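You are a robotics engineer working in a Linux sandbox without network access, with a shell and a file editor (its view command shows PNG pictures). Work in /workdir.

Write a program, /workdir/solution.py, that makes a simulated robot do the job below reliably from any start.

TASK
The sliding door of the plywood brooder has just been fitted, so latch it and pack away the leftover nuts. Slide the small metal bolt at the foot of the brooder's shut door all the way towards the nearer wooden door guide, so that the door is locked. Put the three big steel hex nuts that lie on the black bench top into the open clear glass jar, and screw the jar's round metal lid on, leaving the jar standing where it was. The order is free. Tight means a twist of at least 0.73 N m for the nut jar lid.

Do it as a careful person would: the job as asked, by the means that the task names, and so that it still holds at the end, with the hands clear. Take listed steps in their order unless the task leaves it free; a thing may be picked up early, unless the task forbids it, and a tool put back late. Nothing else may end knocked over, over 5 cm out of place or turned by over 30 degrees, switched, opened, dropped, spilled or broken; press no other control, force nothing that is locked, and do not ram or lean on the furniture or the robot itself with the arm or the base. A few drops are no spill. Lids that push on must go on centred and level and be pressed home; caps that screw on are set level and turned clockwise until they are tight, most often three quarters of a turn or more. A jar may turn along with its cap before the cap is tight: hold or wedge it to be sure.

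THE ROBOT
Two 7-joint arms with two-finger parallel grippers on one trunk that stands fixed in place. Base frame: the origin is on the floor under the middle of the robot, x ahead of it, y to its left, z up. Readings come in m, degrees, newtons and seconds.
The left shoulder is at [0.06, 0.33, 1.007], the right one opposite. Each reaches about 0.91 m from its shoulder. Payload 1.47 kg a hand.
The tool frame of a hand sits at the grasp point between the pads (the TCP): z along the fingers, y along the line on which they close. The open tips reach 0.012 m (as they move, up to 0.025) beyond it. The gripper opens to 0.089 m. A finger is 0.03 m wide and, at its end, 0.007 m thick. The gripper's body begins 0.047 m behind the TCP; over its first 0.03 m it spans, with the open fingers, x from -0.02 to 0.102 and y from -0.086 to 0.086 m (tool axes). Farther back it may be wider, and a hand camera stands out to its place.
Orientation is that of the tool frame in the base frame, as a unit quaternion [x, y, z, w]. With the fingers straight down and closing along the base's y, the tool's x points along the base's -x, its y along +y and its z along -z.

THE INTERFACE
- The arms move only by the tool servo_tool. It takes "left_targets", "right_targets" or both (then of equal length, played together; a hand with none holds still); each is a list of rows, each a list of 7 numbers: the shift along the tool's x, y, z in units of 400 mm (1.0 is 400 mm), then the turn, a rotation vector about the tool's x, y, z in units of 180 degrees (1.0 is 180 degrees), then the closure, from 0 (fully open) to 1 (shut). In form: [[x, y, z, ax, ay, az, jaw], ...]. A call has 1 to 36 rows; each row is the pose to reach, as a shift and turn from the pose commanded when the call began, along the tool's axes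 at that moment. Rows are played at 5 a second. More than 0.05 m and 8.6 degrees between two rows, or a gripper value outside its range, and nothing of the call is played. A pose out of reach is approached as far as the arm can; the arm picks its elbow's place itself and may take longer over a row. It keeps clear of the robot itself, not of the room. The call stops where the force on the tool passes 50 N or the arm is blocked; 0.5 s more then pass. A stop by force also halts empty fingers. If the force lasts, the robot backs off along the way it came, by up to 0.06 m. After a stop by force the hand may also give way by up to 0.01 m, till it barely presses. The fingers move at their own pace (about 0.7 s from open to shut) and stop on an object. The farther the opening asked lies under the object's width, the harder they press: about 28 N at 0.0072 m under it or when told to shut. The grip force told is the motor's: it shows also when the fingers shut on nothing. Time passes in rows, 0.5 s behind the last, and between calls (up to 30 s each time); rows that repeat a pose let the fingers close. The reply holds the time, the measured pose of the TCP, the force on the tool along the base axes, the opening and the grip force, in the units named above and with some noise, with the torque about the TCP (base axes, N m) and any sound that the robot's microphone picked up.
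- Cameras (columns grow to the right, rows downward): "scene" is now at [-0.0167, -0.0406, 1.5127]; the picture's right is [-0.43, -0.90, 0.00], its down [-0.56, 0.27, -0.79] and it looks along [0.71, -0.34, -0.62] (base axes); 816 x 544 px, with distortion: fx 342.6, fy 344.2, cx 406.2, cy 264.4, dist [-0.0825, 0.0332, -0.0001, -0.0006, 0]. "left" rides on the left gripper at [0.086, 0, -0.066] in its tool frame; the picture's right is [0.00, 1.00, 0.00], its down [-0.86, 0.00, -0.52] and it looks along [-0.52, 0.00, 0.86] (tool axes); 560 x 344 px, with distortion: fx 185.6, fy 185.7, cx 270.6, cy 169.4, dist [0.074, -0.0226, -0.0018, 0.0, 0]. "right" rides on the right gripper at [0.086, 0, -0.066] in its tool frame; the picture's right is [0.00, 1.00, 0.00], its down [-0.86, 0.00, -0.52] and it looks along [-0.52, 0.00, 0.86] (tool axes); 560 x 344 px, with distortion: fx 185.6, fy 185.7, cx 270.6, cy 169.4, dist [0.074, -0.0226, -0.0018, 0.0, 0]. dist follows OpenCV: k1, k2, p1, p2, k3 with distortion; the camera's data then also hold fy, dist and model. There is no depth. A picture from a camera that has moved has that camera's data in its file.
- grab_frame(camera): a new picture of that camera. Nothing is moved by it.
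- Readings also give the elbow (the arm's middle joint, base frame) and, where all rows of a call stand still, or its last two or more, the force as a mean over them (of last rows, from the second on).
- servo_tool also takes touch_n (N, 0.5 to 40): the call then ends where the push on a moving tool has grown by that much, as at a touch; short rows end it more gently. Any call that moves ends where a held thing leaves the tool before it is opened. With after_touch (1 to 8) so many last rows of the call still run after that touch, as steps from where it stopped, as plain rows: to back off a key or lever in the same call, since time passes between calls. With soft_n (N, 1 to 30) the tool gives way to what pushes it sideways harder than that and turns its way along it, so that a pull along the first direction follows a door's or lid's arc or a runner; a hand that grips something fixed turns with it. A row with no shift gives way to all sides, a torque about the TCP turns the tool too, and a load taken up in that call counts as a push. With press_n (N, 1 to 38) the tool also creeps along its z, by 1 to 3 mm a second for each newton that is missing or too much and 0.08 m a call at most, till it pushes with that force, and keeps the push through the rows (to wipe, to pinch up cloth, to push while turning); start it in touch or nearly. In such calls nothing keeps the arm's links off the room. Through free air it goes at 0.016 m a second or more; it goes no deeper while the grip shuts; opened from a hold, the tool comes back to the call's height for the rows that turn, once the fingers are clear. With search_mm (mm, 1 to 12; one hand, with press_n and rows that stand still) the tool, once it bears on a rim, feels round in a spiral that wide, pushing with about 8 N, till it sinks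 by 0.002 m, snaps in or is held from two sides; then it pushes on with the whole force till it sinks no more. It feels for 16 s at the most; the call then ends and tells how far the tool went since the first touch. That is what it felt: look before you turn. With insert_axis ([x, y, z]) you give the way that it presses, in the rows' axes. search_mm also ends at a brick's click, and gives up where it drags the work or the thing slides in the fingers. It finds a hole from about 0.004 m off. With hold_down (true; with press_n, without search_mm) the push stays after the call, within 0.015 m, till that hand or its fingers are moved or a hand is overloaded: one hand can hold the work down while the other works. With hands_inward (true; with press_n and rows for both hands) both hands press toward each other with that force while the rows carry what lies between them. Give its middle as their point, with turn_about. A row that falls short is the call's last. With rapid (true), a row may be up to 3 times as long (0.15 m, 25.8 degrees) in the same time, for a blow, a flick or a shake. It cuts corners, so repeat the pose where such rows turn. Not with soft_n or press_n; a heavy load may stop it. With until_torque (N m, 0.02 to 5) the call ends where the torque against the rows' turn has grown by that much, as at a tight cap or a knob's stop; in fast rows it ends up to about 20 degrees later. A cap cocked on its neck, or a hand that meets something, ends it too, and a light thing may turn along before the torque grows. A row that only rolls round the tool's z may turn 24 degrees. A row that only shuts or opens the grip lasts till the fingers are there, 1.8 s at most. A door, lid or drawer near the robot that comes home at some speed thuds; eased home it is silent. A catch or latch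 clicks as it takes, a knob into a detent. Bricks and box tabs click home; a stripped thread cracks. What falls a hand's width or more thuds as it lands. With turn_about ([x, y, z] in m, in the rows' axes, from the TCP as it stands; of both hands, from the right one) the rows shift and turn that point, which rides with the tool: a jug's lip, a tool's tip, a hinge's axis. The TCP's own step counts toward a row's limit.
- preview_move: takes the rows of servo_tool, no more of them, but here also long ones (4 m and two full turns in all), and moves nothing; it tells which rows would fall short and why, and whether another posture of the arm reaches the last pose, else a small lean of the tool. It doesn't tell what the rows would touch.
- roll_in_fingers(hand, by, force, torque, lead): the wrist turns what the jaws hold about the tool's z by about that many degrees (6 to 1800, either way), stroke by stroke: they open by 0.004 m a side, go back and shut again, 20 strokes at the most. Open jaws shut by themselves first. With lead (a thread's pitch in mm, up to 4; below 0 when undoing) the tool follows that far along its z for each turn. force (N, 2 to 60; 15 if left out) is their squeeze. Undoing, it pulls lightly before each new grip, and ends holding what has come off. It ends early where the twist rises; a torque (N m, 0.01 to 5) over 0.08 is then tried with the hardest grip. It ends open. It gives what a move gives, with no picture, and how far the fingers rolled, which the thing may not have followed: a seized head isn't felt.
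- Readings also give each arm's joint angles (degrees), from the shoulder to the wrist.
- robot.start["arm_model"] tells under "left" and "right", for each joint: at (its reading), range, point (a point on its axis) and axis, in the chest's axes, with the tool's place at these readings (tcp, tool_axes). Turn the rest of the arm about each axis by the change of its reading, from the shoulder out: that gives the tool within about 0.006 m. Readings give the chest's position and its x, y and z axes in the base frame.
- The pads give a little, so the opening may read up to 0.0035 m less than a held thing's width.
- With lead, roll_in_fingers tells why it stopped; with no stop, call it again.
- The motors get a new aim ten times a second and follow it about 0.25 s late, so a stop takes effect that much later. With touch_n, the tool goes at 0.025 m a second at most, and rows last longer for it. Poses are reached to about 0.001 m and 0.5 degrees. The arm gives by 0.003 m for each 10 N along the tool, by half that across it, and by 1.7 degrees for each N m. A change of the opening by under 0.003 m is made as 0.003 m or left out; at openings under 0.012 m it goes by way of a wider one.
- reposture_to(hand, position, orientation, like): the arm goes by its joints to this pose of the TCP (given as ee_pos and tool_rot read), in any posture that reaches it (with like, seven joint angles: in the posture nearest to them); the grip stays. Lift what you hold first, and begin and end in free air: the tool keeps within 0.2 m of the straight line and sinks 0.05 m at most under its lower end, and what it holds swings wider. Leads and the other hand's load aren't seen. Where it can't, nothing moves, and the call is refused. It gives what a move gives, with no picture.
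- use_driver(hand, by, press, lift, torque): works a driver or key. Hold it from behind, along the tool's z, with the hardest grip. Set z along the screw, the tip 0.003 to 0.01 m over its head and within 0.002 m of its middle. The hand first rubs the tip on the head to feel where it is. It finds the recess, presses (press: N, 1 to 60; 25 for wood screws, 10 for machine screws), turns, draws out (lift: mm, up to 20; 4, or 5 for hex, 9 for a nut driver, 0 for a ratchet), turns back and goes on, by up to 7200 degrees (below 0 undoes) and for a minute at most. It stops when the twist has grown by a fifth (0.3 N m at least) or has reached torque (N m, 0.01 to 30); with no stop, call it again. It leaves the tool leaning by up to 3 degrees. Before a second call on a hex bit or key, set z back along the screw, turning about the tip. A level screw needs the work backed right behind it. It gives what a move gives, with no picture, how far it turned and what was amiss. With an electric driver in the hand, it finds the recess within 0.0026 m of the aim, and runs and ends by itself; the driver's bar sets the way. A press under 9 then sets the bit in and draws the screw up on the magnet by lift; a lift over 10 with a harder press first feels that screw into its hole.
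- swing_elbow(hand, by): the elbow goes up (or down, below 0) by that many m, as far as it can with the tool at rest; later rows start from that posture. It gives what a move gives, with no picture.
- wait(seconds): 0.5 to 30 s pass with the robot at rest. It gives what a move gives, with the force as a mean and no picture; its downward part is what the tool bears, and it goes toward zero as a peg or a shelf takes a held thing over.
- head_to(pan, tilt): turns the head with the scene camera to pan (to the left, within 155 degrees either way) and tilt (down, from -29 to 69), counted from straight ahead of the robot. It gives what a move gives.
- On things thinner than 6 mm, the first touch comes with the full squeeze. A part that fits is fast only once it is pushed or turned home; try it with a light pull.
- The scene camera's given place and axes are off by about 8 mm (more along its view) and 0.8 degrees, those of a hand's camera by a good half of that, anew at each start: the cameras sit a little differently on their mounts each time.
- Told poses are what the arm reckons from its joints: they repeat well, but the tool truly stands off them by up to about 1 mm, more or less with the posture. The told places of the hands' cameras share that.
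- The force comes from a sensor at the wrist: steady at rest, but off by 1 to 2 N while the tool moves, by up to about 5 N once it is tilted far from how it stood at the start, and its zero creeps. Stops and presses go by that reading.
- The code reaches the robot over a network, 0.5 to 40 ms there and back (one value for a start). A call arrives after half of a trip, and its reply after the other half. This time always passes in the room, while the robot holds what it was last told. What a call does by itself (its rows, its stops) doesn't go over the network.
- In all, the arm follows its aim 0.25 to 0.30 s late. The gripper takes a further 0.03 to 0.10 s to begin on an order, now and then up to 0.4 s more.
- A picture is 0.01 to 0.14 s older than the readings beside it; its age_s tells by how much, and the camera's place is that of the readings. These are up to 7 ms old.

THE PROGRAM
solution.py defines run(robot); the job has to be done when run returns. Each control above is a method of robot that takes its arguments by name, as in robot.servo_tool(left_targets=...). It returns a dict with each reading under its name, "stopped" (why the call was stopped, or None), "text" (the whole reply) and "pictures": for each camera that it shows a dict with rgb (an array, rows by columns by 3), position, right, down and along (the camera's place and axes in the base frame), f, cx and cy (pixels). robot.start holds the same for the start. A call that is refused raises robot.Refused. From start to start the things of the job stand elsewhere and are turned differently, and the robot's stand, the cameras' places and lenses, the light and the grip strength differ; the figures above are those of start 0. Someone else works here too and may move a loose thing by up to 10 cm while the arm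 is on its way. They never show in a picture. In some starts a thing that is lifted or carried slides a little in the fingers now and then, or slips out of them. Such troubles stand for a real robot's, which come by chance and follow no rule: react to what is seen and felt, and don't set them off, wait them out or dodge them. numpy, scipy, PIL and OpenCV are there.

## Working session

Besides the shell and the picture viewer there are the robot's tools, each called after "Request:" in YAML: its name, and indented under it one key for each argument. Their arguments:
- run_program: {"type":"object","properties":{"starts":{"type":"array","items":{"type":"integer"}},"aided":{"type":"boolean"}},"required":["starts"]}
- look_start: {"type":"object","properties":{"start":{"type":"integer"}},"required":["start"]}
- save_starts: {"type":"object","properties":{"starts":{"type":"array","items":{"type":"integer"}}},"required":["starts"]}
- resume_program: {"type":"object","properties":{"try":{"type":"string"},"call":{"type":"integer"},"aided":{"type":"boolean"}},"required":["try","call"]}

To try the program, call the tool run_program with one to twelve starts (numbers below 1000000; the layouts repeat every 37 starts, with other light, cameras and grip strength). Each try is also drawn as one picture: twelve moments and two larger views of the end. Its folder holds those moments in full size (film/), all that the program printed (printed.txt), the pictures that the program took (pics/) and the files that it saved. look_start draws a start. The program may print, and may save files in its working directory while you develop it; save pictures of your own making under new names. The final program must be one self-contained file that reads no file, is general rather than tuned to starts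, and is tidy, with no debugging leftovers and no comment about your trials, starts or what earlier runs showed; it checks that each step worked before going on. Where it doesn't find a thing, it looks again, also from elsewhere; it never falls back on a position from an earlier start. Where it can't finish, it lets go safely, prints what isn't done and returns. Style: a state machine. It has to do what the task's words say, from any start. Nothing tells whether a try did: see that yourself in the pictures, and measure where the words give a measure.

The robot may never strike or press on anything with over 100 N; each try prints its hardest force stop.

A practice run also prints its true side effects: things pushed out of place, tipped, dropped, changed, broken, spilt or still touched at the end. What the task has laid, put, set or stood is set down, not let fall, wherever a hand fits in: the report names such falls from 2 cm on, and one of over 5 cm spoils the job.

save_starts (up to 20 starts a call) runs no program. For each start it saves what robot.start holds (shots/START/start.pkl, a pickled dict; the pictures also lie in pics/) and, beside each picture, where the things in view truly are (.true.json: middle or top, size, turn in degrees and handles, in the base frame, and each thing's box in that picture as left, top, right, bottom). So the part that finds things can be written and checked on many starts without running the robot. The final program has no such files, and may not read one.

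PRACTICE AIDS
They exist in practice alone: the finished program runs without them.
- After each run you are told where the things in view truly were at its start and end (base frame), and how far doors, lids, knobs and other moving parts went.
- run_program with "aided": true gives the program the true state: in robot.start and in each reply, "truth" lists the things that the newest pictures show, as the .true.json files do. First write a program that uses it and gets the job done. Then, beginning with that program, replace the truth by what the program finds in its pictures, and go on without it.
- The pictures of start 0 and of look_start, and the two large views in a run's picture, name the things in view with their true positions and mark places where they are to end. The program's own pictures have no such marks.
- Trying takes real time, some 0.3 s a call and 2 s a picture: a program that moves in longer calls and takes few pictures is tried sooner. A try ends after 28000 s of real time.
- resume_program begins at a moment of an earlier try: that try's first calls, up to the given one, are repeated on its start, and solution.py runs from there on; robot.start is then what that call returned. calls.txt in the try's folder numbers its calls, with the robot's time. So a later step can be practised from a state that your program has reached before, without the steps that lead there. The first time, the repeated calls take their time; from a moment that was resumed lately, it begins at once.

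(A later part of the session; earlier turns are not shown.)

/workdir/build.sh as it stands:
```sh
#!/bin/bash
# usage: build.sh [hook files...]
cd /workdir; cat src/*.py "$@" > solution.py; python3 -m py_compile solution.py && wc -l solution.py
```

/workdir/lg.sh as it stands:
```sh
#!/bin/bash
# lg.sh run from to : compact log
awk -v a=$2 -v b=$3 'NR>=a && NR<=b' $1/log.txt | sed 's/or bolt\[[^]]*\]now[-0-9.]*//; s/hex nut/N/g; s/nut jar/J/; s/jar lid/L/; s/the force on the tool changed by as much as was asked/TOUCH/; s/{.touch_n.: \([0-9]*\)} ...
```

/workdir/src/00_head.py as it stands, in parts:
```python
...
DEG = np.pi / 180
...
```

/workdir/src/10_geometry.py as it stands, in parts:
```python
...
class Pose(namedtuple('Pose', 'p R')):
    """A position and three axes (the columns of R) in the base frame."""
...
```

```bash
cd /workdir && for s in 5 9 14 19; do echo "--- $s"; n=$(grep -n '== latch' runs/013_start$s/log.txt | head -1 | cut -d: -f1); ./lg.sh runs/013_start$s $((n+5)) $((n+18)) 120; done; for s in 5 9; do echo "--- $s";  n=$(grep -n '== screw_lid' runs/013_start$s/log.txt | head -1 | cut -d: -f1); ./lg.sh runs/013_start$s $((n-8)) $((n+46)) 120; done
```

```text
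--- 5
   see rim 1 .3
  #24 t45 r n34 tn5 [.0351 .0269 .9319] F [-.3 .1 .3] Tz .01 o.0000 g22  
  #25 t48 r n26 tn10 [.0266 .0271 .9323] F [-.2 .1 -.1] Tz .00 o.0000 g22 stopped in row 11 (right hand): the force on t
  #26 t53 r n21 tn18 [.0048 .0275 .9326] F [15.9 -1.0 .0] Tz .17 o.0000 g22  
  #27 t55 r n7 tn26 [.0043 .0275 .9345] F [32.1 -3.4 -6.9] Tz .39 o.0000 g22  
  #28 t57 r n9  [-.0049 .0979 1.0351] F [-.1 -.1 .1] Tz -.01 o.0000 g22  
  #29 t58 r n2  [.0056 .0988 1.0391] F [-.3 -.2 .1] Tz .01 o.0000 g22  
  #30 t60 r n4  [.0056 .0989 1.0391] F [-.3 -.0 .1] Tz .01 o.0889 g0  
   plan cost .46 route 0 az 90 lean 25
  #31 t63 r n14  [.0065 .0551 1.0292] F [-.1 -.0 .4] Tz -.01 o.0889 g0  
  #32 pic right  N[.077 .144 .886] J[-.003 .234 .931] N[.157 .144 .886] N[-.053 .134 .886] L[.137 .234 .886]
   travel .024000000000000028
== choose #32 t63 worker right
== fetch_nut #32 t63 worker right
--- 9
   see rim 1 .3
  #15 t33 r n34 tn5 [.0350 .0264 .9321] F [-.7 .8 -.2] Tz .06 o.0000 g17  
  #16 t36 r n26 tn10 [.0280 .0280 .9323] F [1.0 1.4 -.3] Tz .03 o.0000 g14 stopped in row 10 (right hand): the force on 
  #17 t41 r n22 tn18 [.0053 .0279 .9326] F [15.8 -2.9 -.3] Tz .27 o.0000 g14  
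  #18 t43 r n8 tn26 [.0050 .0281 .9325] F [34.7 -11.7 -1.0] Tz .62 o.0000 g14  
  #19 t45 r n9  [-.0057 .0952 1.0381] F [-.3 .7 -.4] Tz .03 o.0000 g17  
  #20 t46 r n2  [.0051 .1000 1.0386] F [-.4 .7 -.3] Tz .03 o.0000 g16  
  #21 t48 r n4  [.0050 .0999 1.0385] F [-.3 .7 -.3] Tz .03 o.0887 g0  
   plan cost .47 route 0 az 90 lean 25
  #22 t52 r n14  [.0066 .0548 1.0282] F [-.3 .6 -.2] Tz .02 o.0887 g0  
  #23 pic right  N[.078 .142 .886] J[-.002 .232 .931] N[.158 .142 .886] N[-.052 .132 .886] L[.138 .232 .886]
   travel .023000000000000027
== choose #23 t52 worker right
== fetch_nut #23 t52 worker right
--- 14
   see rim 1 .3
  #13 t31 l n34 tn5 [.0351 .0244 .9336] F [-.5 .2 -.6] Tz .03 o.0000 g23  
  #14 t34 l n26 tn10 [.0277 .0249 .9336] F [1.2 -.2 -.4] Tz .02 o.0000 g22 stopped in row 12 (left hand): the force on t
  #15 t39 l n22 tn18 [.0084 .0250 .9336] F [14.7 -1.9 -.7] Tz .16 o.0000 g22  
  #16 t41 l n10 tn26 [.0053 .0251 .9335] F [24.8 .1 -.2] Tz .24 o.0000 g22  
  #17 t44 l n8 tn34 [.0050 .0251 .9336] F [36.6 1.0 1.3] Tz .34 o.0000 g22  
  #18 t46 l n9  [-.0199 .0824 1.0471] F [.0 .3 -.6] Tz .00 o.0000 g23  
!!  the left hand fell short by .025 m
== recover #18 t46 worker left
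  #19 t47 r n4  [-.5395 .3025 1.1998] F [.3 .1 .0] Tz -.01 o.0889 g0  
  #20 t50 l n4  [-.0198 .0824 1.0470] F [.0 .2 -.5] Tz .00 o.0889 g0  
== make_room #20 t50 worker left
   plan cost .00 route 0 az 90 lean 0
  #21 t51 r n2  [-.5395 .3025 1.1998] F [.3 .1 .0] Tz -.01 o.0889 g0  
--- 19
   see rim 1 .3
  #17 t38 r n34 tn5 [.0356 .0267 .9313] F [-.6 -.2 .6] Tz .05 o.0000 g17  
  #18 t41 r n26 tn10 [.0273 .0271 .9317] F [-.2 -.1 .4] Tz .03 o.0000 g17 stopped in row 11 (right hand): the force on t
  #19 t46 r n22 tn18 [.0049 .0283 .9322] F [14.7 -5.1 .3] Tz .29 o.0000 g22  
  #20 t48 r n7 tn26 [.0047 .0295 .9322] F [32.2 -12.6 .4] Tz .65 o.0000 g22  
  #21 t50 r n9  [-.0041 .0947 1.0378] F [-.6 .0 .7] Tz .04 o.0000 g17  
  #22 t51 r n2  [.0039 .0995 1.0395] F [-.6 -.3 .5] Tz .05 o.0000 g17  
  #23 t53 r n4  [.0039 .0995 1.0393] F [-.6 -.2 .4] Tz .06 o.0889 g0  
   plan cost .48 route 0 az 90 lean 25
  #24 t56 r n14  [.0076 .0552 1.0286] F [-.4 .0 .4] Tz .03 o.0889 g0  
  #25 pic right  N[.078 .141 .886] J[-.002 .231 .931] N[.158 .141 .886] N[-.052 .151 .886] L[.138 .231 .886]
   travel .021500000000000026
== choose #25 t56 worker right
== fetch_nut #25 t56 worker right
--- 5
  #105 t202 l n7  [.0404 .3086 .9383] F [.4 .3 .0] Tz -.03 o.0889 g0  
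  #106 pic right  N[.005 .233 .903] J[-.002 .235 .931] N[-.016 .227 .890] N[.011 .240 .890]t180 L[-.002 .235 .984]
   see lid 1 .012 [-.0026 .2333 .9900].79
  #107 t207 l n23 tn4 [-.0020 .2350 .9318] F [.5 .5 -.1] Tz -.02 o.0889 g0  
  #108 t209 l n4  [-.0017 .2354 .9315] F [.2 .4 .0] Tz .00 o.0749 g0  
  #109 t210 l n4  [-.0016 .2355 .9315] F [.5 .5 .1] Tz .01 o.0712 g28  
  #110 pic right  N[.005 .233 .903] J[-.003 .235 .931] N[-.017 .227 .890] N[.011 .240 .890]t180 L[-.003 .235 .984]
   see lid 1 .012 [-.0028 .2338 .9900].75
== screw_lid #110 t210 worker right
   plan cost 1.35 route 0 az 285 lean 0
  #111 t214 r n12  [-.0024 .2341 1.0556] F [.1 -.2 .5] Tz .00 o.0884 g0  
  #112 t218 r n16 tn5 [-.0015 .2339 .9969] F [.1 -.2 .0] Tz .00 o.0884 g0  
  #113 t220 r n4  [-.0024 .2336 .9972] F [-.5 .2 1.4] Tz -.02 o.0741 g28  
  #114 t225 r n23 {'until_torque': .45} [-.0028 .2340 .9966] F [-2.4 -.0 4.9] Tz .06 o.0741 g28  
  #115 t227 r n4  [-.0029 .2338 .9966] F [-.1 -.1 .2] Tz .00 o.0884 g0  
  #116 t230 r n13  [-.0018 .2337 .9935] F [-.1 .1 .3] Tz -.01 o.0884 g0  
  #117 t232 r n4  [-.0021 .2337 .9939] F [-2.0 -.2 1.7] Tz -.02 o.0741 g28  
  #118 t237 r n23 {'until_torque': .45} [-.0030 .2337 .9930] F [-.3 1.6 4.2] Tz .06 o.0741 g28  
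  #119 t239 r n4  [-.0032 .2336 .9930] F [.3 -.2 .3] Tz -.01 o.0884 g0  
  #120 t242 r n13  [-.0032 .2331 .9929] F [.1 -.3 .1] Tz -.01 o.0884 g0  
  #121 t244 r n4  [-.0029 .2330 .9929] F [-1.5 .5 1.1] Tz -.02 o.0741 g28  
  #122 t248 r n23 {'until_torque': .45} [-.0037 .2333 .9922] F [-.4 -1.0 1.3] Tz -.47 o.0741 g28 stopped in row 20 (righ
  #123 t249 r n3  [-.0037 .2335 .9922] F [-.1 .4 .5] Tz -.10 o.0741 g28  
  #124 t250 r n3  [-.0036 .2338 .9922] F [.2 -.5 .2] Tz .51 o.0741 g28  
  #125 t251 r n3  [-.0036 .2341 .9923] F [-1.1 .7 .5] Tz .61 o.0741 g28  
  #126 t252 r n3  [-.0034 .2340 .9923] F [-2.5 1.2 .8] Tz .70 o.0741 g28  
  #127 t254 r n3  [-.0033 .2341 .9923] F [-2.7 1.4 .8] Tz .76 o.0741 g28  
  #128 t255 r n3  [-.0034 .2343 .9923] F [-1.2 .4 .3] Tz .71 o.0741 g28  
  #129 t256 r n3  [-.0029 .2342 .9923] F [-2.0 1.3 .8] Tz .66 o.0736 g28  
  #130 t257 r n3  [-.0033 .2338 .9924] F [-2.9 1.5 .7] Tz .58 o.0736 g28  
  #131 t258 r n3  [-.0032 .2342 .9923] F [-.6 -.4 .0] Tz .64 o.0733 g28  
  #132 t259 r n3  [-.0031 .2341 .9924] F [.2 1.9 .1] Tz .68 o.0733 g28  
  #133 t260 r n3  [-.0029 .2341 .9924] F [-2.4 1.4 .8] Tz .77 o.0728 g28  
  #134 t262 r n3  [-.0033 .2342 .9923] F [-1.9 .5 .1] Tz .76 o.0728 g28  
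  #135 t263 r n3  [-.0031 .2342 .9923] F [.2 2.5 .4] Tz .48 o.0728 g28  
  #136 t264 r n3  [-.0031 .2343 .9924] F [-1.1 3.3 .7] Tz .75 o.0728 g27  
  #137 t265 r n3  [-.0034 .2341 .9925] F [.4 2.1 .3] Tz .75 o.0728 g28  
  #138 t266 r n3  [-.0031 .2342 .9925] F [.7 3.3 .4] Tz .44 o.0728 g28  
  #139 t268 r n4  [-.0033 .2337 .9925] F [.0 -.1 .1] Tz -.01 o.0889 g0  
  #140 t269 r n6  [-.0034 .2335 1.0451] F [.0 -.2 .2] Tz -.01 o.0889 g0  
  #141 t271 r n4  [-.0034 .2336 1.0448] F [-.1 -.2 .2] Tz -.01 o.0889 g0  
  #142 t272 l n4  [-.0015 .2358 .9317] F [.3 .4 .1] Tz -.01 o.0884 g0  
  #143 t276 l n15  [.0410 .3090 1.0454] F [.3 .7 .0] Tz .01 o.0884 g0  
  #144 t277 l n4  [.0410 .3090 1.0451] F [.3 .7 -.1] Tz .02 o.0884 g0  
   plan cost .86 route 0 az 240 lean 0
  #145 t282 l n18  [-.0754 .7738 1.2001] F [.3 -.1 .0] Tz .00 o.0884 g0  
== survey #145 t282 worker right
   plan cost .69 route 0 az 180 lean 5
  #146 t283 r n6  [-.0215 .1998 1.1597] F [-.2 -.4 .0] Tz .00 o.0889 g0  
  #147 pic right  N[.006 .233 .903] J[-.002 .236 .931] N[-.016 .230 .890] N[.013 .240 .890]t180 L[-.002 .236 .981]
   plan cost 1.38 route 1 az 45 lean -15
  #148 t286 repos r n0  [-.0046 .1879 1.1481] F [.1 -.1 .3] Tz .01 o.0889 g0  
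  #149 t288 repos r n0  [.0161 .1800 1.1254] F [.1 -.3 .6] Tz .01 o.0889 g0  
  #150 t290 repos r n0  [.0398 .1793 1.0916] F [-.1 -.4 .3] Tz .01 o.0889 g0  
  #151 t291 r n2  [.0383 .1794 1.0916] F [-.0 .1 .4] Tz -.01 o.0889 g0  
--- 9
  #94 t200 l n7  [.0578 .2937 .9387] F [-3.2 .9 -3.8] Tz .44 o.0887 g0  
  #95 pic right  N[-.013 .244 .903]t23 J[-.003 .233 .931] N[.018 .234 .899]t90 N[-.009 .227 .890] L[-.003 .233 .984]
   see lid 1 .012 [-.0030 .2329 .9900].88
  #96 t205 l n23 tn4 [-.0021 .2341 .9313] F [-3.0 1.0 -3.8] Tz .42 o.0887 g0  
  #97 t206 l n4  [-.0022 .2342 .9313] F [-3.2 1.1 -3.9] Tz .45 o.0748 g0  
  #98 t208 l n4  [-.0021 .2343 .9313] F [-3.2 1.1 -3.9] Tz .44 o.0707 g20  
  #99 pic right  N[-.013 .244 .903]t27 J[-.003 .233 .931] N[.018 .234 .899]t90 N[-.009 .226 .890] L[-.003 .233 .984]
   see lid 1 .012 [-.0026 .2330 .9900].90
== screw_lid #99 t208 worker right
   plan cost 1.48 route 0 az 270 lean 0
  #100 t212 r n14  [-.0030 .2326 1.0567] F [-.1 -.3 -.3] Tz .01 o.0887 g0  
  #101 t216 r n17 tn5 [-.0027 .2332 .9958] F [-.2 -.4 -.3] Tz .01 o.0887 g0  
  #102 t218 r n4  [-.0029 .2332 .9960] F [-.6 -.6 .3] Tz .02 o.0728 g20  
  #103 t223 r n23 {'until_torque': .45} [-.0023 .2325 .9949] F [-1.5 -.8 2.9] Tz .08 o.0728 g20  
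  #104 t225 r n4  [-.0017 .2333 .9940] F [-.1 -.3 -.2] Tz .01 o.0887 g0  
  #105 t228 r n13  [-.0031 .2324 .9947] F [-.2 -.4 -.6] Tz .02 o.0887 g0  
  #106 t230 r n4  [-.0031 .2330 .9952] F [-.1 .6 .6] Tz .02 o.0728 g20  
  #107 t235 r n23 {'until_torque': .45} [-.0022 .2325 .9940] F [-.3 -.3 2.6] Tz .06 o.0728 g20  
  #108 t236 r n4  [-.0027 .2330 .9932] F [-.0 -.4 -.2] Tz .01 o.0887 g0  
  #109 t240 r n13  [-.0021 .2331 .9938] F [-.1 -.6 -.1] Tz .02 o.0887 g0  
  #110 t241 r n4  [-.0025 .2332 .9939] F [-1.3 -.1 .3] Tz .01 o.0728 g19  
  #111 t246 r n23 {'until_torque': .45} [-.0025 .2325 .9933] F [-.0 -.1 1.0] Tz -.33 o.0728 g20 stopped in row 20 (right
  #112 t247 r n3  [-.0024 .2326 .9933] F [.2 -.6 -.1] Tz -.04 o.0728 g20  
  #113 t248 r n3  [-.0023 .2328 .9933] F [-.4 .0 -.1] Tz .24 o.0728 g20  
  #114 t250 r n3  [-.0023 .2329 .9933] F [-.6 -.6 -.2] Tz .65 o.0728 g20  
  #115 t251 r n3  [-.0022 .2331 .9933] F [-.0 -.7 -.2] Tz .66 o.0728 g20  
  #116 t252 r n3  [-.0021 .2331 .9933] F [.1 -.9 -.2] Tz .71 o.0728 g20  
  #117 t253 r n3  [-.0020 .2331 .9933] F [-.1 -.8 -.2] Tz .71 o.0733 g20  
  #118 t254 r n3  [-.0019 .2331 .9933] F [-.1 -.9 -.3] Tz .75 o.0733 g20  
  #119 t256 r n3  [-.0025 .2329 .9933] F [-.8 -.4 .0] Tz .77 o.0733 g19  
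  #120 t257 r n3  [-.0024 .2330 .9932] F [.1 -.6 -.2] Tz .85 o.0736 g20  
  #121 t258 r n3  [-.0023 .2331 .9932] F [.2 -.9 -.2] Tz .85 o.0736 g20  
  #122 t259 r n3  [-.0022 .2331 .9932] F [.3 -1.1 .0] Tz .84 o.0736 g20  
  #123 t260 r n3  [-.0020 .2331 .9931] F [.3 -1.3 -.3] Tz .80 o.0740 g20  
  #124 t262 r n3  [-.0020 .2330 .9931] F [.1 -1.3 -.1] Tz .75 o.0740 g21  
  #125 t263 r n3  [-.0019 .2329 .9931] F [.2 -1.1 -.1] Tz .72 o.0740 g20  
  #126 t264 r n3  [-.0018 .2329 .9931] F [.4 -1.1 -.3] Tz .67 o.0740 g20  
  #127 t265 r n3  [-.0017 .2329 .9932] F [-.0 -1.1 -.3] Tz .62 o.0740 g20  
  #128 t267 r n4  [-.0022 .2324 .9930] F [-.2 -.5 -.3] Tz .01 o.0884 g0  
  #129 t268 r n6  [-.0023 .2329 1.0452] F [-.1 -.6 -.4] Tz .01 o.0884 g0  
  #130 t270 r n4  [-.0023 .2329 1.0450] F [-.0 -.6 -.4] Tz .01 o.0884 g0  
  #131 t272 l n4  [-.0018 .2345 .9315] F [-3.3 1.2 -3.6] Tz .47 o.0887 g0  
  #132 t275 l n15  [.0597 .2939 1.0451] F [-3.7 1.1 -3.7] Tz .50 o.0887 g0  
  #133 t276 l n4  [.0597 .2939 1.0448] F [-3.5 .9 -3.8] Tz .45 o.0887 g0  
   plan cost .84 route 0 az 224 lean 0
  #134 t281 l n18  [.1273 .7579 1.1992] F [-.5 .4 .3] Tz -.01 o.0887 g0  
== survey #134 t281 worker right
   plan cost 1.70 route 0 az 175 lean 5
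  #135 t282 r n4  [.0004 .2051 1.1199] F [.1 -.6 -.2] Tz .03 o.0884 g0  
  #136 pic right  N[-.007 .249 .897]t31 J[-.003 .233 .931] N[.018 .234 .899]t90 N[-.007 .222 .890] L[-.003 .233 .981]
   plan cost 1.44 route 1 az 20 lean -15
  #137 t285 repos r n0  [.0091 .1881 1.0734] F [-.1 -.6 -.3] Tz .02 o.0884 g0  
  #138 t287 repos r n0  [.0200 .1853 1.0618] F [.3 -.7 -.3] Tz .03 o.0884 g0  
  #139 t289 repos r n0  [.0330 .1910 1.0922] F [.3 -1.0 -.3] Tz .04 o.0884 g0  
  #140 t290 r n2  [.0317 .1892 1.0919] F [.2 -1.1 -.4] Tz .05 o.0884 g0  
```

```bash
cd /workdir && grep -l roll_in runs/*/calls.txt; sed -n 120,124p runs/013_start5/calls.txt | cut -c1-200; cat > exp/tq.py <<'EOF'


# ======== experiment
def run(robot):
    rd = dict(robot.start)
    def pose(side): return Pose(np.array(rd[side + '_ee_pos']), Rotation.from_quat(rd[side + '_tool_rot']).as_matrix())
    def show(tag):
        r = robot.grab_frame(camera='right')
        t = {x['name']: x for x in r['truth']}
        if tag == 'first': print(t.get('nut jar lid'), t.get('nut jar'))
        lid, jar = t.get('nut jar lid', {}), t.get('nut jar', {})
        ax = pose('right').p
        tw = lambda s: (np.array(rd[s + '_torque']) + np.cross(pose(s).p - ax, rd[s + '_force']))[2]
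        print(tag, f"hand {pose('right').azimuth / DEG:.1f} lid {lid.get('turn')} jar {jar.get('turn')} T {tw('right'):.2f} hold {tw('left'):.2f} haz {pose('left').azimuth / DEG:.1f} o {rd['right_opening']:.4f} {rd['left_opening']:.4f} g {rd['right_gripper_force']:.0f} {rd['left_gripper_force']:.0f}")
    show('first')
    for k in range(24):
        rd.update(robot.servo_tool(right_targets=[[0, 0, 0, 0, 0, 1.5 / 180, 0.4]] * 3))
        show(k)
EOF
./build.sh exp/tq.py
```

```text
120 241.7 s servo_tool
121 243.5 s servo_tool
122 248.0 s servo_tool
123 249.1 s servo_tool
124 250.2 s servo_tool
1438 solution.py
```

Request:
resume_program:
  try: "013_start5"
  call: 122
  aided: true

```text
start 5: the program ran to its end; ended at 276 s after 49 calls; force stops 0; side effects: nut jar is still touched; nut jar/cap is still touched; picture: runs/014_start5/film.png
truly, at the start (base frame, m): brooder door bolt middle [0.392, -0.572, 0.916], slid to 0.022 (shut 0.0, open 0.022); m-sixteen hex nut middle [0.47, -0.43, 0.886], turned -180.0 degrees; nut jar middle [0.39, -0.34, 0.931], turned 180.0 degrees; m-sixteen hex nut middle [0.55, -0.43, 0.886], turned -180.0 degrees; m-sixteen hex nut middle [0.34, -0.44, 0.886], turned -180.0 degrees; brooder door middle [0.461, -0.592, 1.038], slid to -0.0 (shut 0.0, open 0.25); nut jar lid middle [0.53, -0.34, 0.886], turned -180.0 degrees; wire mesh cover middle [0.447, -0.805, 1.201], turned 180.0 degrees
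truly, at the end (base frame, m): brooder door bolt middle [0.37, -0.572, 0.916], slid to -0.0 (shut 0.0, open 0.022); m-sixteen hex nut middle [0.398, -0.342, 0.903], turned 166.0 degrees; nut jar middle [0.391, -0.338, 0.932], turned 167.0 degrees; m-sixteen hex nut middle [0.375, -0.343, 0.891], turned 167.0 degrees; m-sixteen hex nut middle [0.405, -0.337, 0.89], turned 87.0 degrees; nut jar lid middle [0.391, -0.339, 0.981], turned -89.0 degrees; vice jaw middle [0.558, -0.229, 0.821], slid to 0.096 (shut 0.0, open 0.1); brooder door middle [0.461, -0.592, 1.038], slid to -0.0 (shut 0.0, open 0.25); vice handle middle [0.558, -0.206, 0.747], turned to 4320.0 degrees (shut 0.0, open 4500.0); ash offcut middle [0.53, -0.38, 0.6], turned 173.0 degrees
truly, parts that move: brooder door bolt slides from 0 (shut) to 22 (open) mm: 22 at the start, -0 to 22 on the way, -0 at the end; brooder door slides from 0 (shut) to 250 (open) mm: -0 at the start, -0 to 1.8 on the way, -0 at the end; vice jaw slides from 0 (shut) to 100 (open) mm: 96 at the start, 96 to 96 on the way, 96 at the end; vice handle turns from 0 (shut) to 4500 (open) degrees: 4320 at the start, 4320 to 4320 on the way, 4320 at the end
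{'name': 'nut jar lid', 'centre': [0.39, -0.339, 0.981], 'size': [0.073, 0.073, 0.013], 'yaw': -71.0, 'tilt': 0, 'foot_top_z': [0.975, 0.988]} {'name': 'nut jar', 'centre': [0.39, -0.339, 0.931], 'size': [0.072, 0.072, 0.103], 'yaw': 180.0, 'tilt': 0, 'foot_top_z': [0.88, 0.983]}
first hand 213.0 lid None jar None T -0.47 hold 0.42 haz 240.1 o 0.0741 0.0712 g 28 28
0 hand 212.4 lid None jar None T -0.11 hold 0.08 haz 239.6 o 0.0741 0.0712 g 28 28
1 hand 211.6 lid None jar None T 0.19 hold -0.19 haz 238.8 o 0.0741 0.0712 g 28 28
2 hand 210.5 lid None jar None T 0.62 hold -0.65 haz 238.2 o 0.0741 0.0712 g 28 28
3 hand 209.2 lid None jar None T 0.65 hold -0.68 haz 238.1 o 0.0741 0.0712 g 28 28
4 hand 207.9 lid None jar None T 0.74 hold -0.76 haz 238.0 o 0.0741 0.0712 g 28 28
5 hand 206.2 lid None jar None T 0.73 hold -0.75 haz 238.1 o 0.0741 0.0712 g 28 28
6 hand 204.5 lid None jar None T 0.59 hold -0.58 haz 238.3 o 0.0736 0.0712 g 28 28
7 hand 203.0 lid None jar None T 0.61 hold -0.64 haz 238.4 o 0.0736 0.0712 g 27 28
8 hand 201.5 lid None jar None T 0.67 hold -0.67 haz 238.2 o 0.0733 0.0712 g 28 28
9 hand 200.3 lid None jar None T 0.73 hold -0.75 haz 238.1 o 0.0733 0.0712 g 28 28
10 hand 198.6 lid None jar None T 0.77 hold -0.79 haz 238.0 o 0.0728 0.0712 g 28 28
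11 hand 196.8 lid None jar None T 0.52 hold -0.51 haz 238.4 o 0.0728 0.0707 g 28 28
12 hand 195.7 lid None jar None T 0.73 hold -0.79 haz 238.1 o 0.0728 0.0707 g 28 27
13 hand 194.0 lid None jar None T 0.63 hold -0.61 haz 238.3 o 0.0728 0.0705 g 28 28
14 hand 192.9 lid None jar None T 0.71 hold -0.70 haz 238.1 o 0.0728 0.0699 g 28 28
15 hand 190.9 lid None jar None T 0.46 hold -0.46 haz 238.6 o 0.0728 0.0692 g 28 28
16 hand 189.2 lid None jar None T 0.40 hold -0.39 haz 238.7 o 0.0728 0.0692 g 28 28
17 hand 188.0 lid None jar None T 0.43 hold -0.42 haz 238.6 o 0.0728 0.0684 g 28 28
18 hand 186.8 lid None jar None T 0.77 hold -0.76 haz 238.1 o 0.0728 0.0684 g 28 28
19 hand 185.3 lid None jar None T 0.81 hold -0.83 haz 237.9 o 0.0728 0.0684 g 28 28
20 hand 184.1 lid None jar None T 0.84 hold -0.83 haz 237.9 o 0.0728 0.0684 g 28 28
21 hand 181.7 lid None jar None T 0.49 hold -0.55 haz 238.4 o 0.0733 0.0684 g 28 28
22 hand 180.5 lid None jar None T 0.48 hold -0.51 haz 238.4 o 0.0733 0.0684 g 28 28
23 hand 178.7 lid None jar None T 0.45 hold -0.50 haz 238.5 o 0.0733 0.0684 g 28 28
```

```bash
cd /workdir && sed -i "s/lid.get('turn')/lid.get('yaw')/; s/jar.get('turn')/jar.get('yaw')/; s/if tag == 'first': print.*//" exp/tq.py && ./build.sh exp/tq.py
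```

```text
1438 solution.py
```

Request:
resume_program:
  try: "013_start5"
  call: 122
  aided: true

```text
start 5: the program ran to its end; ended at 276 s after 49 calls; force stops 0; side effects: nut jar is still touched; nut jar/cap is still touched; picture: runs/015_start5/film.png
truly, at the start (base frame, m): brooder door bolt middle [0.392, -0.572, 0.916], slid to 0.022 (shut 0.0, open 0.022); m-sixteen hex nut middle [0.47, -0.43, 0.886], turned -180.0 degrees; nut jar middle [0.39, -0.34, 0.931], turned 180.0 degrees; m-sixteen hex nut middle [0.55, -0.43, 0.886], turned -180.0 degrees; m-sixteen hex nut middle [0.34, -0.44, 0.886], turned -180.0 degrees; brooder door middle [0.461, -0.592, 1.038], slid to -0.0 (shut 0.0, open 0.25); nut jar lid middle [0.53, -0.34, 0.886], turned -180.0 degrees; wire mesh cover middle [0.447, -0.805, 1.201], turned 180.0 degrees
truly, at the end (base frame, m): brooder door bolt middle [0.37, -0.572, 0.916], slid to -0.0 (shut 0.0, open 0.022); m-sixteen hex nut middle [0.398, -0.342, 0.903], turned 166.0 degrees; nut jar middle [0.391, -0.338, 0.932], turned 167.0 degrees; m-sixteen hex nut middle [0.375, -0.343, 0.89], turned 167.0 degrees; m-sixteen hex nut middle [0.405, -0.336, 0.89], turned 87.0 degrees; nut jar lid middle [0.391, -0.338, 0.981], turned -89.0 degrees; vice jaw middle [0.558, -0.229, 0.821], slid to 0.096 (shut 0.0, open 0.1); brooder door middle [0.461, -0.592, 1.038], slid to -0.0 (shut 0.0, open 0.25); vice handle middle [0.558, -0.206, 0.747], turned to 4320.0 degrees (shut 0.0, open 4500.0)
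truly, parts that move: brooder door bolt slides from 0 (shut) to 22 (open) mm: 22 at the start, -0 to 22 on the way, -0 at the end; brooder door slides from 0 (shut) to 250 (open) mm: -0 at the start, -0 to -0 on the way, -0 at the end; vice jaw slides from 0 (shut) to 100 (open) mm: 96 at the start, 96 to 96 on the way, 96 at the end; vice handle turns from 0 (shut) to 4500 (open) degrees: 4320 at the start, 4320 to 4320 on the way, 4320 at the end
first hand 213.0 lid -71.0 jar 180.0 T -0.47 hold 0.42 haz 240.1 o 0.0741 0.0712 g 28 28
0 hand 212.4 lid -72.0 jar 179.0 T -0.11 hold 0.05 haz 239.6 o 0.0741 0.0712 g 28 28
1 hand 211.4 lid -73.0 jar 178.0 T 0.37 hold -0.38 haz 238.8 o 0.0741 0.0712 g 28 28
2 hand 210.5 lid -74.0 jar 178.0 T 0.63 hold -0.66 haz 238.2 o 0.0741 0.0712 g 28 28
3 hand 209.2 lid -75.0 jar 178.0 T 0.67 hold -0.69 haz 238.2 o 0.0741 0.0712 g 28 28
4 hand 207.7 lid -76.0 jar 178.0 T 0.76 hold -0.81 haz 238.0 o 0.0741 0.0712 g 28 28
5 hand 206.2 lid -76.0 jar 178.0 T 0.71 hold -0.74 haz 238.1 o 0.0741 0.0712 g 28 28
6 hand 204.6 lid -76.0 jar 178.0 T 0.65 hold -0.70 haz 238.3 o 0.0736 0.0712 g 28 28
7 hand 202.8 lid -76.0 jar 178.0 T 0.59 hold -0.62 haz 238.4 o 0.0736 0.0712 g 28 28
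8 hand 201.6 lid -76.0 jar 178.0 T 0.62 hold -0.67 haz 238.2 o 0.0733 0.0712 g 28 28
9 hand 200.3 lid -77.0 jar 178.0 T 0.71 hold -0.77 haz 238.0 o 0.0733 0.0712 g 28 28
10 hand 198.8 lid -77.0 jar 178.0 T 0.78 hold -0.82 haz 238.0 o 0.0728 0.0712 g 28 28
11 hand 196.8 lid -79.0 jar 176.0 T 0.43 hold -0.45 haz 238.4 o 0.0728 0.0707 g 28 28
12 hand 195.7 lid -79.0 jar 175.0 T 0.77 hold -0.78 haz 238.0 o 0.0728 0.0707 g 28 28
13 hand 193.9 lid -81.0 jar 174.0 T 0.59 hold -0.58 haz 238.4 o 0.0728 0.0705 g 28 28
14 hand 192.7 lid -82.0 jar 172.0 T 0.71 hold -0.69 haz 238.2 o 0.0728 0.0699 g 28 28
15 hand 191.1 lid -84.0 jar 171.0 T 0.47 hold -0.44 haz 238.5 o 0.0728 0.0697 g 28 28
16 hand 189.1 lid -86.0 jar 169.0 T 0.40 hold -0.39 haz 238.8 o 0.0728 0.0692 g 28 28
17 hand 188.0 lid -87.0 jar 168.0 T 0.49 hold -0.51 haz 238.5 o 0.0728 0.0684 g 28 27
18 hand 186.7 lid -88.0 jar 167.0 T 0.74 hold -0.76 haz 238.1 o 0.0728 0.0684 g 28 28
19 hand 185.4 lid -89.0 jar 166.0 T 0.81 hold -0.82 haz 238.1 o 0.0728 0.0684 g 28 29
20 hand 183.9 lid -89.0 jar 166.0 T 0.85 hold -0.84 haz 237.9 o 0.0728 0.0684 g 28 28
21 hand 181.8 lid -89.0 jar 167.0 T 0.48 hold -0.54 haz 238.4 o 0.0733 0.0684 g 28 28
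22 hand 180.0 lid -89.0 jar 167.0 T 0.46 hold -0.48 haz 238.5 o 0.0733 0.0684 g 28 28
23 hand 178.7 lid -89.0 jar 167.0 T 0.41 hold -0.42 haz 238.5 o 0.0733 0.0684 g 28 28
```

Request:
resume_program:
  try: "013_start9"
  call: 111
  aided: true

```text
start 9: the program ran to its end; ended at 275 s after 49 calls; force stops 0; side effects: nut jar is still touched; nut jar/cap is still touched; picture: runs/016_start9/film.png
truly, at the start (base frame, m): brooder door bolt middle [0.766, -0.225, 0.916], slid to 0.022 (shut 0.0, open 0.022); m-sixteen hex nut middle [0.721, -0.07, 0.886], turned -135.0 degrees; nut jar middle [0.6, -0.063, 0.931], turned -135.0 degrees; m-sixteen hex nut middle [0.777, -0.013, 0.886], turned -135.0 degrees; m-sixteen hex nut middle [0.636, -0.169, 0.886], turned -135.0 degrees
truly, at the end (base frame, m): brooder door bolt middle [0.75, -0.241, 0.916], slid to -0.0 (shut 0.0, open 0.022); m-sixteen hex nut middle [0.585, -0.055, 0.897], turned -133.0 degrees; nut jar middle [0.599, -0.063, 0.932], turned -137.0 degrees; m-sixteen hex nut middle [0.613, -0.047, 0.899], turned 124.0 degrees; m-sixteen hex nut middle [0.604, -0.074, 0.89], turned -163.0 degrees; nut jar lid middle [0.599, -0.063, 0.981], turned -30.0 degrees; brooder door middle [0.829, -0.191, 1.038], slid to -0.0 (shut 0.0, open 0.25); vice jaw middle [0.663, 0.197, 0.821], slid to 0.096 (shut 0.0, open 0.1); vice handle middle [0.646, 0.214, 0.747], turned to 4320.0 degrees (shut 0.0, open 4500.0); ash offcut middle [0.75, 0.071, 0.6], turned -142.0 degrees
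truly, parts that move: brooder door bolt slides from 0 (shut) to 22 (open) mm: 22 at the start, -0 to 22 on the way, -0 at the end; brooder door slides from 0 (shut) to 250 (open) mm: -0 at the start, -0 to -0 on the way, -0 at the end; vice jaw slides from 0 (shut) to 100 (open) mm: 96 at the start, 96 to 96 on the way, 96 at the end; vice handle turns from 0 (shut) to 4500 (open) degrees: 4320 at the start, 4320 to 4320 on the way, 4320 at the end
first hand 242.9 lid -23.0 jar -135.0 T -0.33 hold 0.74 haz 269.9 o 0.0728 0.0707 g 20 20
0 hand 242.4 lid -24.0 jar -136.0 T -0.06 hold 0.57 haz 269.3 o 0.0728 0.0707 g 20 20
1 hand 241.5 lid -25.0 jar -137.0 T 0.57 hold -0.13 haz 268.6 o 0.0728 0.0707 g 20 20
2 hand 240.5 lid -26.0 jar -137.0 T 0.63 hold -0.15 haz 268.1 o 0.0728 0.0707 g 20 20
3 hand 239.1 lid -27.0 jar -137.0 T 0.68 hold -0.26 haz 268.1 o 0.0728 0.0707 g 20 20
4 hand 237.6 lid -28.0 jar -137.0 T 0.73 hold -0.29 haz 267.9 o 0.0728 0.0707 g 21 20
5 hand 236.1 lid -28.0 jar -137.0 T 0.70 hold -0.26 haz 267.9 o 0.0733 0.0707 g 19 19
6 hand 234.9 lid -28.0 jar -137.0 T 0.76 hold -0.33 haz 267.8 o 0.0733 0.0707 g 20 20
7 hand 233.3 lid -29.0 jar -137.0 T 0.81 hold -0.32 haz 267.9 o 0.0733 0.0707 g 20 20
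8 hand 231.7 lid -30.0 jar -137.0 T 0.86 hold -0.42 haz 267.8 o 0.0736 0.0707 g 20 20
9 hand 230.7 lid -31.0 jar -137.0 T 0.86 hold -0.39 haz 267.7 o 0.0736 0.0707 g 20 20
10 hand 229.0 lid -31.0 jar -137.0 T 0.82 hold -0.31 haz 267.7 o 0.0736 0.0707 g 20 20
11 hand 227.3 lid -31.0 jar -137.0 T 0.79 hold -0.35 haz 267.8 o 0.0740 0.0707 g 20 20
12 hand 225.8 lid -30.0 jar -137.0 T 0.76 hold -0.31 haz 267.9 o 0.0740 0.0707 g 20 20
13 hand 224.3 lid -30.0 jar -137.0 T 0.71 hold -0.23 haz 268.0 o 0.0740 0.0707 g 20 20
14 hand 222.6 lid -30.0 jar -137.0 T 0.67 hold -0.21 haz 268.0 o 0.0740 0.0707 g 20 20
15 hand 221.0 lid -30.0 jar -137.0 T 0.60 hold -0.08 haz 268.2 o 0.0736 0.0707 g 20 21
16 hand 219.5 lid -30.0 jar -137.0 T 0.58 hold -0.12 haz 268.2 o 0.0736 0.0707 g 20 21
17 hand 217.9 lid -30.0 jar -137.0 T 0.51 hold -0.02 haz 268.2 o 0.0733 0.0707 g 20 20
18 hand 216.4 lid -30.0 jar -137.0 T 0.67 hold -0.18 haz 268.0 o 0.0733 0.0707 g 20 19
19 hand 215.1 lid -30.0 jar -137.0 T 0.72 hold -0.25 haz 267.9 o 0.0728 0.0707 g 20 20
20 hand 213.8 lid -30.0 jar -137.0 T 0.69 hold -0.18 haz 268.0 o 0.0728 0.0707 g 20 20
21 hand 211.7 lid -30.0 jar -137.0 T 0.47 hold 0.02 haz 268.4 o 0.0733 0.0707 g 19 20
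22 hand 210.2 lid -30.0 jar -137.0 T 0.45 hold 0.04 haz 268.4 o 0.0733 0.0707 g 20 20
23 hand 208.5 lid -30.0 jar -137.0 T 0.40 hold 0.07 haz 268.4 o 0.0733 0.0707 g 20 20
```

```bash
cd /workdir && cat > exp/tq.py <<'EOF'


# ======== experiment
def run(robot):
    rd = dict(robot.start)
    def pose(side): return Pose(np.array(rd[side + '_ee_pos']), Rotation.from_quat(rd[side + '_tool_rot']).as_matrix())
    def show(tag):
        r = robot.grab_frame(camera='right')
        t = {x['name']: x for x in r['truth']}
        lid, jar = t.get('nut jar lid', {}), t.get('nut jar', {})
        ax = pose('right').p
        tw = lambda s: (np.array(rd[s + '_torque']) + np.cross(pose(s).p - ax, rd[s + '_force']))[2]
        print(tag, f"hand {pose('right').azimuth / DEG:.1f} rel {(lid['yaw'] - jar['yaw']) % 360} jar {jar.get('yaw')} T {tw('right'):.2f} hold {tw('left'):.2f} o {rd['right_opening']:.4f} {rd['left_opening']:.4f}", (rd.get('stopped') or '')[:60])
    def rows(angles, jaw, **k):
        rd.update(robot.servo_tool(right_targets=[[0, 0, 0, 0, 0, a / 180, jaw] for a in angles], **k))
    show('first')
    def regrip(back):
        rows([0] * 4, 0); rows(list(np.linspace(0, -back, 5)[1:]) + [-back], 0); rows([0] * 5, 1)
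    for speed, total in ((1.5, 45), (4, 48), (8, 48), (16, 48), (24, 48), (24, 48)):
        regrip(total - 3)
        rows(list(np.arange(speed, total + .1, speed)) + [total], 1, until_torque=1.0)
        show(f'speed {speed}')
    regrip(45)
    r = robot.roll_in_fingers(hand='right', by=60, force=60, torque=1.1, lead=4); rd.update(r)
    print(r['text'][:500]); show('roll')
EOF
./build.sh exp/tq.py
```

```text
1445 solution.py
```

Request:
resume_program:
  try: "013_start5"
  call: 122
  aided: true

```text
start 5: the program ran to its end; ended at 313 s after 36 calls; force stops 0; side effects: nut jar is still touched; picture: runs/017_start5/film.png
truly, at the start (base frame, m): brooder door bolt middle [0.392, -0.572, 0.916], slid to 0.022 (shut 0.0, open 0.022); m-sixteen hex nut middle [0.47, -0.43, 0.886], turned -180.0 degrees; nut jar middle [0.39, -0.34, 0.931], turned 180.0 degrees; m-sixteen hex nut middle [0.55, -0.43, 0.886], turned -180.0 degrees; m-sixteen hex nut middle [0.34, -0.44, 0.886], turned -180.0 degrees; brooder door middle [0.461, -0.592, 1.038], slid to -0.0 (shut 0.0, open 0.25); nut jar lid middle [0.53, -0.34, 0.886], turned -180.0 degrees; wire mesh cover middle [0.447, -0.805, 1.201], turned 180.0 degrees
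truly, at the end (base frame, m): brooder door bolt middle [0.37, -0.572, 0.916], slid to -0.0 (shut 0.0, open 0.022); m-sixteen hex nut middle [0.398, -0.34, 0.903], turned 164.0 degrees; nut jar middle [0.391, -0.336, 0.932], turned 165.0 degrees; m-sixteen hex nut middle [0.376, -0.34, 0.89], turned 165.0 degrees; m-sixteen hex nut middle [0.406, -0.335, 0.89], turned 85.0 degrees; nut jar lid middle [0.391, -0.337, 0.981], turned -97.0 degrees; vice jaw middle [0.558, -0.229, 0.821], slid to 0.096 (shut 0.0, open 0.1); brooder door middle [0.461, -0.592, 1.038], slid to -0.0 (shut 0.0, open 0.25); vice handle middle [0.558, -0.206, 0.747], turned to 4320.0 degrees (shut 0.0, open 4500.0)
truly, parts that move: brooder door bolt slides from 0 (shut) to 22 (open) mm: 22 at the start, -0 to 22 on the way, -0 at the end; brooder door slides from 0 (shut) to 250 (open) mm: -0 at the start, -0 to -0 on the way, -0 at the end; vice jaw slides from 0 (shut) to 100 (open) mm: 96 at the start, 96 to 96 on the way, 96 at the end; vice handle turns from 0 (shut) to 4500 (open) degrees: 4320 at the start, 4320 to 4320 on the way, 4320 at the end
first hand 213.0 rel 109.0 jar 180.0 T -0.47 hold 0.42 o 0.0741 0.0712 stopped in row 20 (right hand): the torque grew by the amoun
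speed 1.5 hand 212.6 rel 102.0 jar 166.0 T 0.80 hold -0.82 o 0.0728 0.0684 
speed 4 hand 227.8 rel 102.0 jar 166.0 T -0.36 hold 0.38 o 0.0736 0.0684 stopped in row 8 (right hand): the torque grew by the amount
speed 8 hand 226.8 rel 102.0 jar 164.0 T 0.97 hold -0.93 o 0.0736 0.0684 
speed 16 hand 223.8 rel 100.0 jar 164.0 T 0.92 hold -0.93 o 0.0736 0.0684 
speed 24 hand 220.6 rel 99.0 jar 163.0 T 0.93 hold -0.96 o 0.0736 0.0684 
speed 24 hand 217.4 rel 98.0 jar 163.0 T 0.78 hold -0.83 o 0.0741 0.0684 
clock: 312.5
left_ee_pos: [0.3915, -0.3371, 0.9317]
left_tool_rot: [-0.353, 0.641, -0.328, -0.597]
left_force: [0.4, 1.0, -0.2]
left_mean force: [0.25, 0.79, -0.05]
left_torque: [-0.13, 0.05, 0.01]
left_opening: 0.0684
left_gripper_force: 27.6
left_joint angles: [53.4, 55.6, -12.0, 71.1, 103.0, 81.9, -125.2]
left_elbow: [0.2301, 0.119, 1.1302]
right_ee_pos: [0.3876, -0.3389, 0.993]
right_tool_rot: [-0.182, 0.983, 0.004, 0.001]
right_force: [-0.1, -0.4, 0.4]
right_mean force: [-0.17, -0.3, 0.16]

roll hand 201.0 rel 98.0 jar 165.0 T -0.01 hold 0.01 o 0.0889 0.0684
```

Request:
resume_program:
  try: "013_start9"
  call: 111
  aided: true

```text
start 9: the program ran to its end; ended at 324 s after 36 calls; force stops 0; side effects: nut jar is still touched; picture: runs/018_start9/film.png
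truly, at the start (base frame, m): brooder door bolt middle [0.766, -0.225, 0.916], slid to 0.022 (shut 0.0, open 0.022); m-sixteen hex nut middle [0.721, -0.07, 0.886], turned -135.0 degrees; nut jar middle [0.6, -0.063, 0.931], turned -135.0 degrees; m-sixteen hex nut middle [0.777, -0.013, 0.886], turned -135.0 degrees; m-sixteen hex nut middle [0.636, -0.169, 0.886], turned -135.0 degrees
truly, at the end (base frame, m): brooder door bolt middle [0.75, -0.241, 0.916], slid to -0.0 (shut 0.0, open 0.022); m-sixteen hex nut middle [0.588, -0.049, 0.897], turned -143.0 degrees; nut jar middle [0.599, -0.059, 0.932], turned -147.0 degrees; m-sixteen hex nut middle [0.616, -0.045, 0.9], turned -61.0 degrees; m-sixteen hex nut middle [0.604, -0.073, 0.891], turned -173.0 degrees; nut jar lid middle [0.599, -0.059, 0.981], turned -45.0 degrees; brooder door middle [0.829, -0.191, 1.038], slid to -0.0 (shut 0.0, open 0.25); vice jaw middle [0.663, 0.197, 0.821], slid to 0.096 (shut 0.0, open 0.1); vice handle middle [0.646, 0.214, 0.747], turned to 4320.0 degrees (shut 0.0, open 4500.0); ash offcut middle [0.75, 0.071, 0.6], turned -142.0 degrees
truly, parts that move: brooder door bolt slides from 0 (shut) to 22 (open) mm: 22 at the start, -0 to 22 on the way, -0 at the end; brooder door slides from 0 (shut) to 250 (open) mm: -0 at the start, -0 to -0 on the way, -0 at the end; vice jaw slides from 0 (shut) to 100 (open) mm: 96 at the start, 96 to 96 on the way, 96 at the end; vice handle turns from 0 (shut) to 4500 (open) degrees: 4320 at the start, 4320 to 4320 on the way, 4320 at the end
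first hand 242.9 rel 112.0 jar -135.0 T -0.33 hold 0.74 o 0.0728 0.0707 stopped in row 20 (right hand): the torque grew by the amoun
speed 1.5 hand 241.8 rel 107.0 jar -137.0 T 0.45 hold 0.05 o 0.0733 0.0707 
speed 4 hand 238.4 rel 107.0 jar -137.0 T 0.38 hold 0.13 o 0.0733 0.0707 
speed 8 hand 235.6 rel 107.0 jar -137.0 T 0.32 hold 0.17 o 0.0728 0.0707 
speed 16 hand 232.8 rel 105.0 jar -137.0 T 0.44 hold 0.11 o 0.0728 0.0707 
speed 24 hand 229.5 rel 102.0 jar -139.0 T 0.33 hold 0.12 o 0.0728 0.0712 
speed 24 hand 226.3 rel 102.0 jar -145.0 T 0.42 hold 0.04 o 0.0733 0.0716 
clock: 323.8
left_ee_pos: [0.5991, -0.0607, 0.9316]
left_tool_rot: [-0.514, 0.522, -0.478, -0.484]
left_force: [-2.2, -0.4, -3.7]
left_mean force: [-2.53, -1.01, -3.76]
left_torque: [-0.49, 0.06, 0.42]
left_opening: 0.0716
left_gripper_force: 20.0
left_joint angles: [32.0, 40.1, -19.5, 99.1, 107.2, 85.1, -136.0]
left_elbow: [0.261, 0.2249, 1.1989]
right_ee_pos: [0.599, -0.0608, 0.9941]
right_tool_rot: [0.722, -0.691, -0.002, -0.001]
right_force: [0.1, -0.3, -0.4]
right_mean force: [0.24, -0.25, 
roll hand -87.5 rel 102.0 jar -147.0 T 0.02 hold 0.42 o 0.0887 0.0716
```

```bash
cd /workdir
cat > exp/tq.py <<'EOF'


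# ======== experiment
def run(robot):
    def rows(angles, jaw, z=0, **k):
        return robot.servo_tool(right_targets=[[0, 0, z / 0.4, 0, 0, a / 180, jaw] for a in angles], **k)
    rows([0] * 3, 0, 0.026); rows([0] * 3, 0, 0.026); rows([-20, -40, -60, -60], 0); rows([0] * 5, 1)
    r = rows(list(np.arange(4, 81, 4.0)), 1); print(r['right_torque'])
    rows([0] * 5, 0); rows([0] * 3, 0, -0.045)
EOF
./build.sh exp/tq.py; n=$(grep -n '!!  the jar' runs/013_start14/log.txt | head -1 | cut -d: -f1); ./lg.sh runs/013_start14 $((n-22)) $((n+22)) 150
```

```text
1429 solution.py
   see lid 3 .3
   see lid 3 .3 [-.0015 .2304 .9900].56
   see nut 3 .3
   stock nuts [] lid None jar [-.0015 .2304 .9900] True
== choose #108 t231 worker left
== hold_jar #108 t231 worker left
   plan cost .26 route 0 az 0 lean 0
  #109 t236 l n13  [.0248 .2298 1.2025] F [-.2 -.1 .1] Tz -.01 o.0889 g0  
  #110 pic left  N[-.002 .210 .899]t90 J[-.001 .231 .931] N[-.002 .245 .903] N[-.002 .245 .890] L[-.001 .231 .984]
  #111 t238 r n4  [-.5398 .3024 1.1999] F [-.3 -.3 .2] Tz -.01 o.0889 g0  
   plan cost 1.70 route 0 az 20 lean -86
  #112 t242 r n17  [-.1017 .1942 1.0393] F [.4 .3 .0] Tz -.04 o.0889 g0  
  #113 pic left  N[-.002 .210 .899]t90 J[-.001 .231 .931] N[-.002 .245 .903] N[-.002 .245 .890] L[-.001 .231 .984]
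   see lid 1 .012 [-.0016 .2305 .9900].87
  #114 t244 r n7  [-.0829 .2010 .9382] F [.2 .2 .1] Tz -.03 o.0889 g0  
  #115 pic left  N[-.002 .210 .899]t90 J[-.001 .231 .931] N[-.002 .245 .903] N[-.002 .245 .890] L[-.001 .231 .984]
   see lid 1 .012 [-.0016 .2304 .9900].88
  #116 t250 r n23 tn4 [-.0040 .2301 .9328] F [.1 .4 .2] Tz -.06 o.0889 g0  
  #117 t251 r n4  [-.0040 .2302 .9327] F [.1 .5 .1] Tz -.08 o.0749 g0  
  #118 t253 r n4  [-.0041 .2300 .9327] F [-.5 .3 .2] Tz -.08 o.0718 g28  
  #119 pic left  N[-.002 .210 .899]t90 J[-.002 .231 .931] N[-.002 .245 .903] N[-.002 .245 .890] L[-.001 .231 .984]
   see lid 1 .012
!!  the jar is not seen where it was
== recover #119 t253 worker left
  #120 t254 l n4  [.0248 .2299 1.2024] F [-.3 .3 .6] Tz -.01 o.0889 g0  
  #121 t256 r n4  [-.0041 .2300 .9327] F [.0 .3 .1] Tz -.05 o.0889 g0  
  #122 t259 r n15  [-.0839 .2010 1.0446] F [.3 .5 .1] Tz -.07 o.0889 g0  
  #123 t261 r n4  [-.0840 .2009 1.0445] F [.2 .5 .0] Tz -.07 o.0889 g0  
== make_room #123 t261 worker left
   plan cost .84 route 0 az 20 lean 0
  #124 t265 r n18  [-.5402 .3018 1.2000] F [.0 .0 .0] Tz -.01 o.0889 g0  
== survey #124 t265 worker left
   plan cost .61 route 0 az 85 lean 5
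  #125 t268 l n13  [.0673 .2804 1.1601] F [-.3 -.1 .0] Tz -.01 o.0889 g0  
  #126 pic left  N[-.002 .210 .899]t90 J[-.001 .231 .931] N[-.002 .245 .903] N[-.002 .245 .890] L[-.001 .231 .984]
   plan cost .19 route 0 az 355 lean -15
  #127 t272 l n14  [.0306 .2032 1.0918] F [-1.3 .7 .7] Tz -.04 o.0889 g0  
  #128 pic left  N[-.002 .210 .899]t90 J[-.001 .231 .931] N[-.002 .245 .903] N[-.002 .245 .890] L[-.001 .231 .984]
   plan cost .24 route 0 az 275 lean -15
  #129 t275 l n12  [.0583 .2251 1.1213] F [-.4 .4 -.2] Tz -.01 o.0889 g0  
  #130 pic left  N[-.002 .210 .899]t90 J[-.001 .231 .931] N[-.002 .245 .903] N[-.002 .245 .890] L[-.001 .231 .984]
   see lid 3 .3
   see lid 3 .3 [-.0014 .2307 .9900].80
   see nut 3 .3
   stock nuts [] lid None jar [-.0014 .2307 .9900] True
```

Request:
resume_program:
  try: "013_start5"
  call: 145

```text
start 5: the program ran to its end; ended at 294 s after 7 calls; force stops 0; side effects: none; picture: runs/019_start5/film.png
truly, at the start (base frame, m): brooder door bolt middle [0.392, -0.572, 0.916], slid to 0.022 (shut 0.0, open 0.022); m-sixteen hex nut middle [0.47, -0.43, 0.886], turned -180.0 degrees; nut jar middle [0.39, -0.34, 0.931], turned 180.0 degrees; m-sixteen hex nut middle [0.55, -0.43, 0.886], turned -180.0 degrees; m-sixteen hex nut middle [0.34, -0.44, 0.886], turned -180.0 degrees; brooder door middle [0.461, -0.592, 1.038], slid to -0.0 (shut 0.0, open 0.25); nut jar lid middle [0.53, -0.34, 0.886], turned -180.0 degrees; wire mesh cover middle [0.447, -0.805, 1.201], turned 180.0 degrees
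truly, at the end (base frame, m): brooder door bolt middle [0.37, -0.572, 0.916], slid to -0.0 (shut 0.0, open 0.022); m-sixteen hex nut middle [0.389, -0.349, 0.903], turned 92.0 degrees; nut jar middle [0.392, -0.339, 0.931], turned 92.0 degrees; m-sixteen hex nut middle [0.382, -0.327, 0.89], turned 93.0 degrees; m-sixteen hex nut middle [0.396, -0.354, 0.89], turned 13.0 degrees; nut jar lid middle [0.392, -0.339, 0.981], turned -162.0 degrees; brooder door middle [0.461, -0.592, 1.038], slid to -0.0 (shut 0.0, open 0.25); vice jaw middle [0.558, -0.229, 0.821], slid to 0.096 (shut 0.0, open 0.1); vice handle middle [0.558, -0.206, 0.747], turned to 4320.0 degrees (shut 0.0, open 4500.0)
truly, parts that move: brooder door bolt slides from 0 (shut) to 22 (open) mm: 22 at the start, -0 to 22 on the way, -0 at the end; brooder door slides from 0 (shut) to 250 (open) mm: -0 at the start, -0 to -0 on the way, -0 at the end; vice jaw slides from 0 (shut) to 100 (open) mm: 96 at the start, 96 to 96 on the way, 96 at the end; vice handle turns from 0 (shut) to 4500 (open) degrees: 4320 at the start, 4320 to 4320 on the way, 4320 at the end
[0.05, -0.01, 0.05]
```

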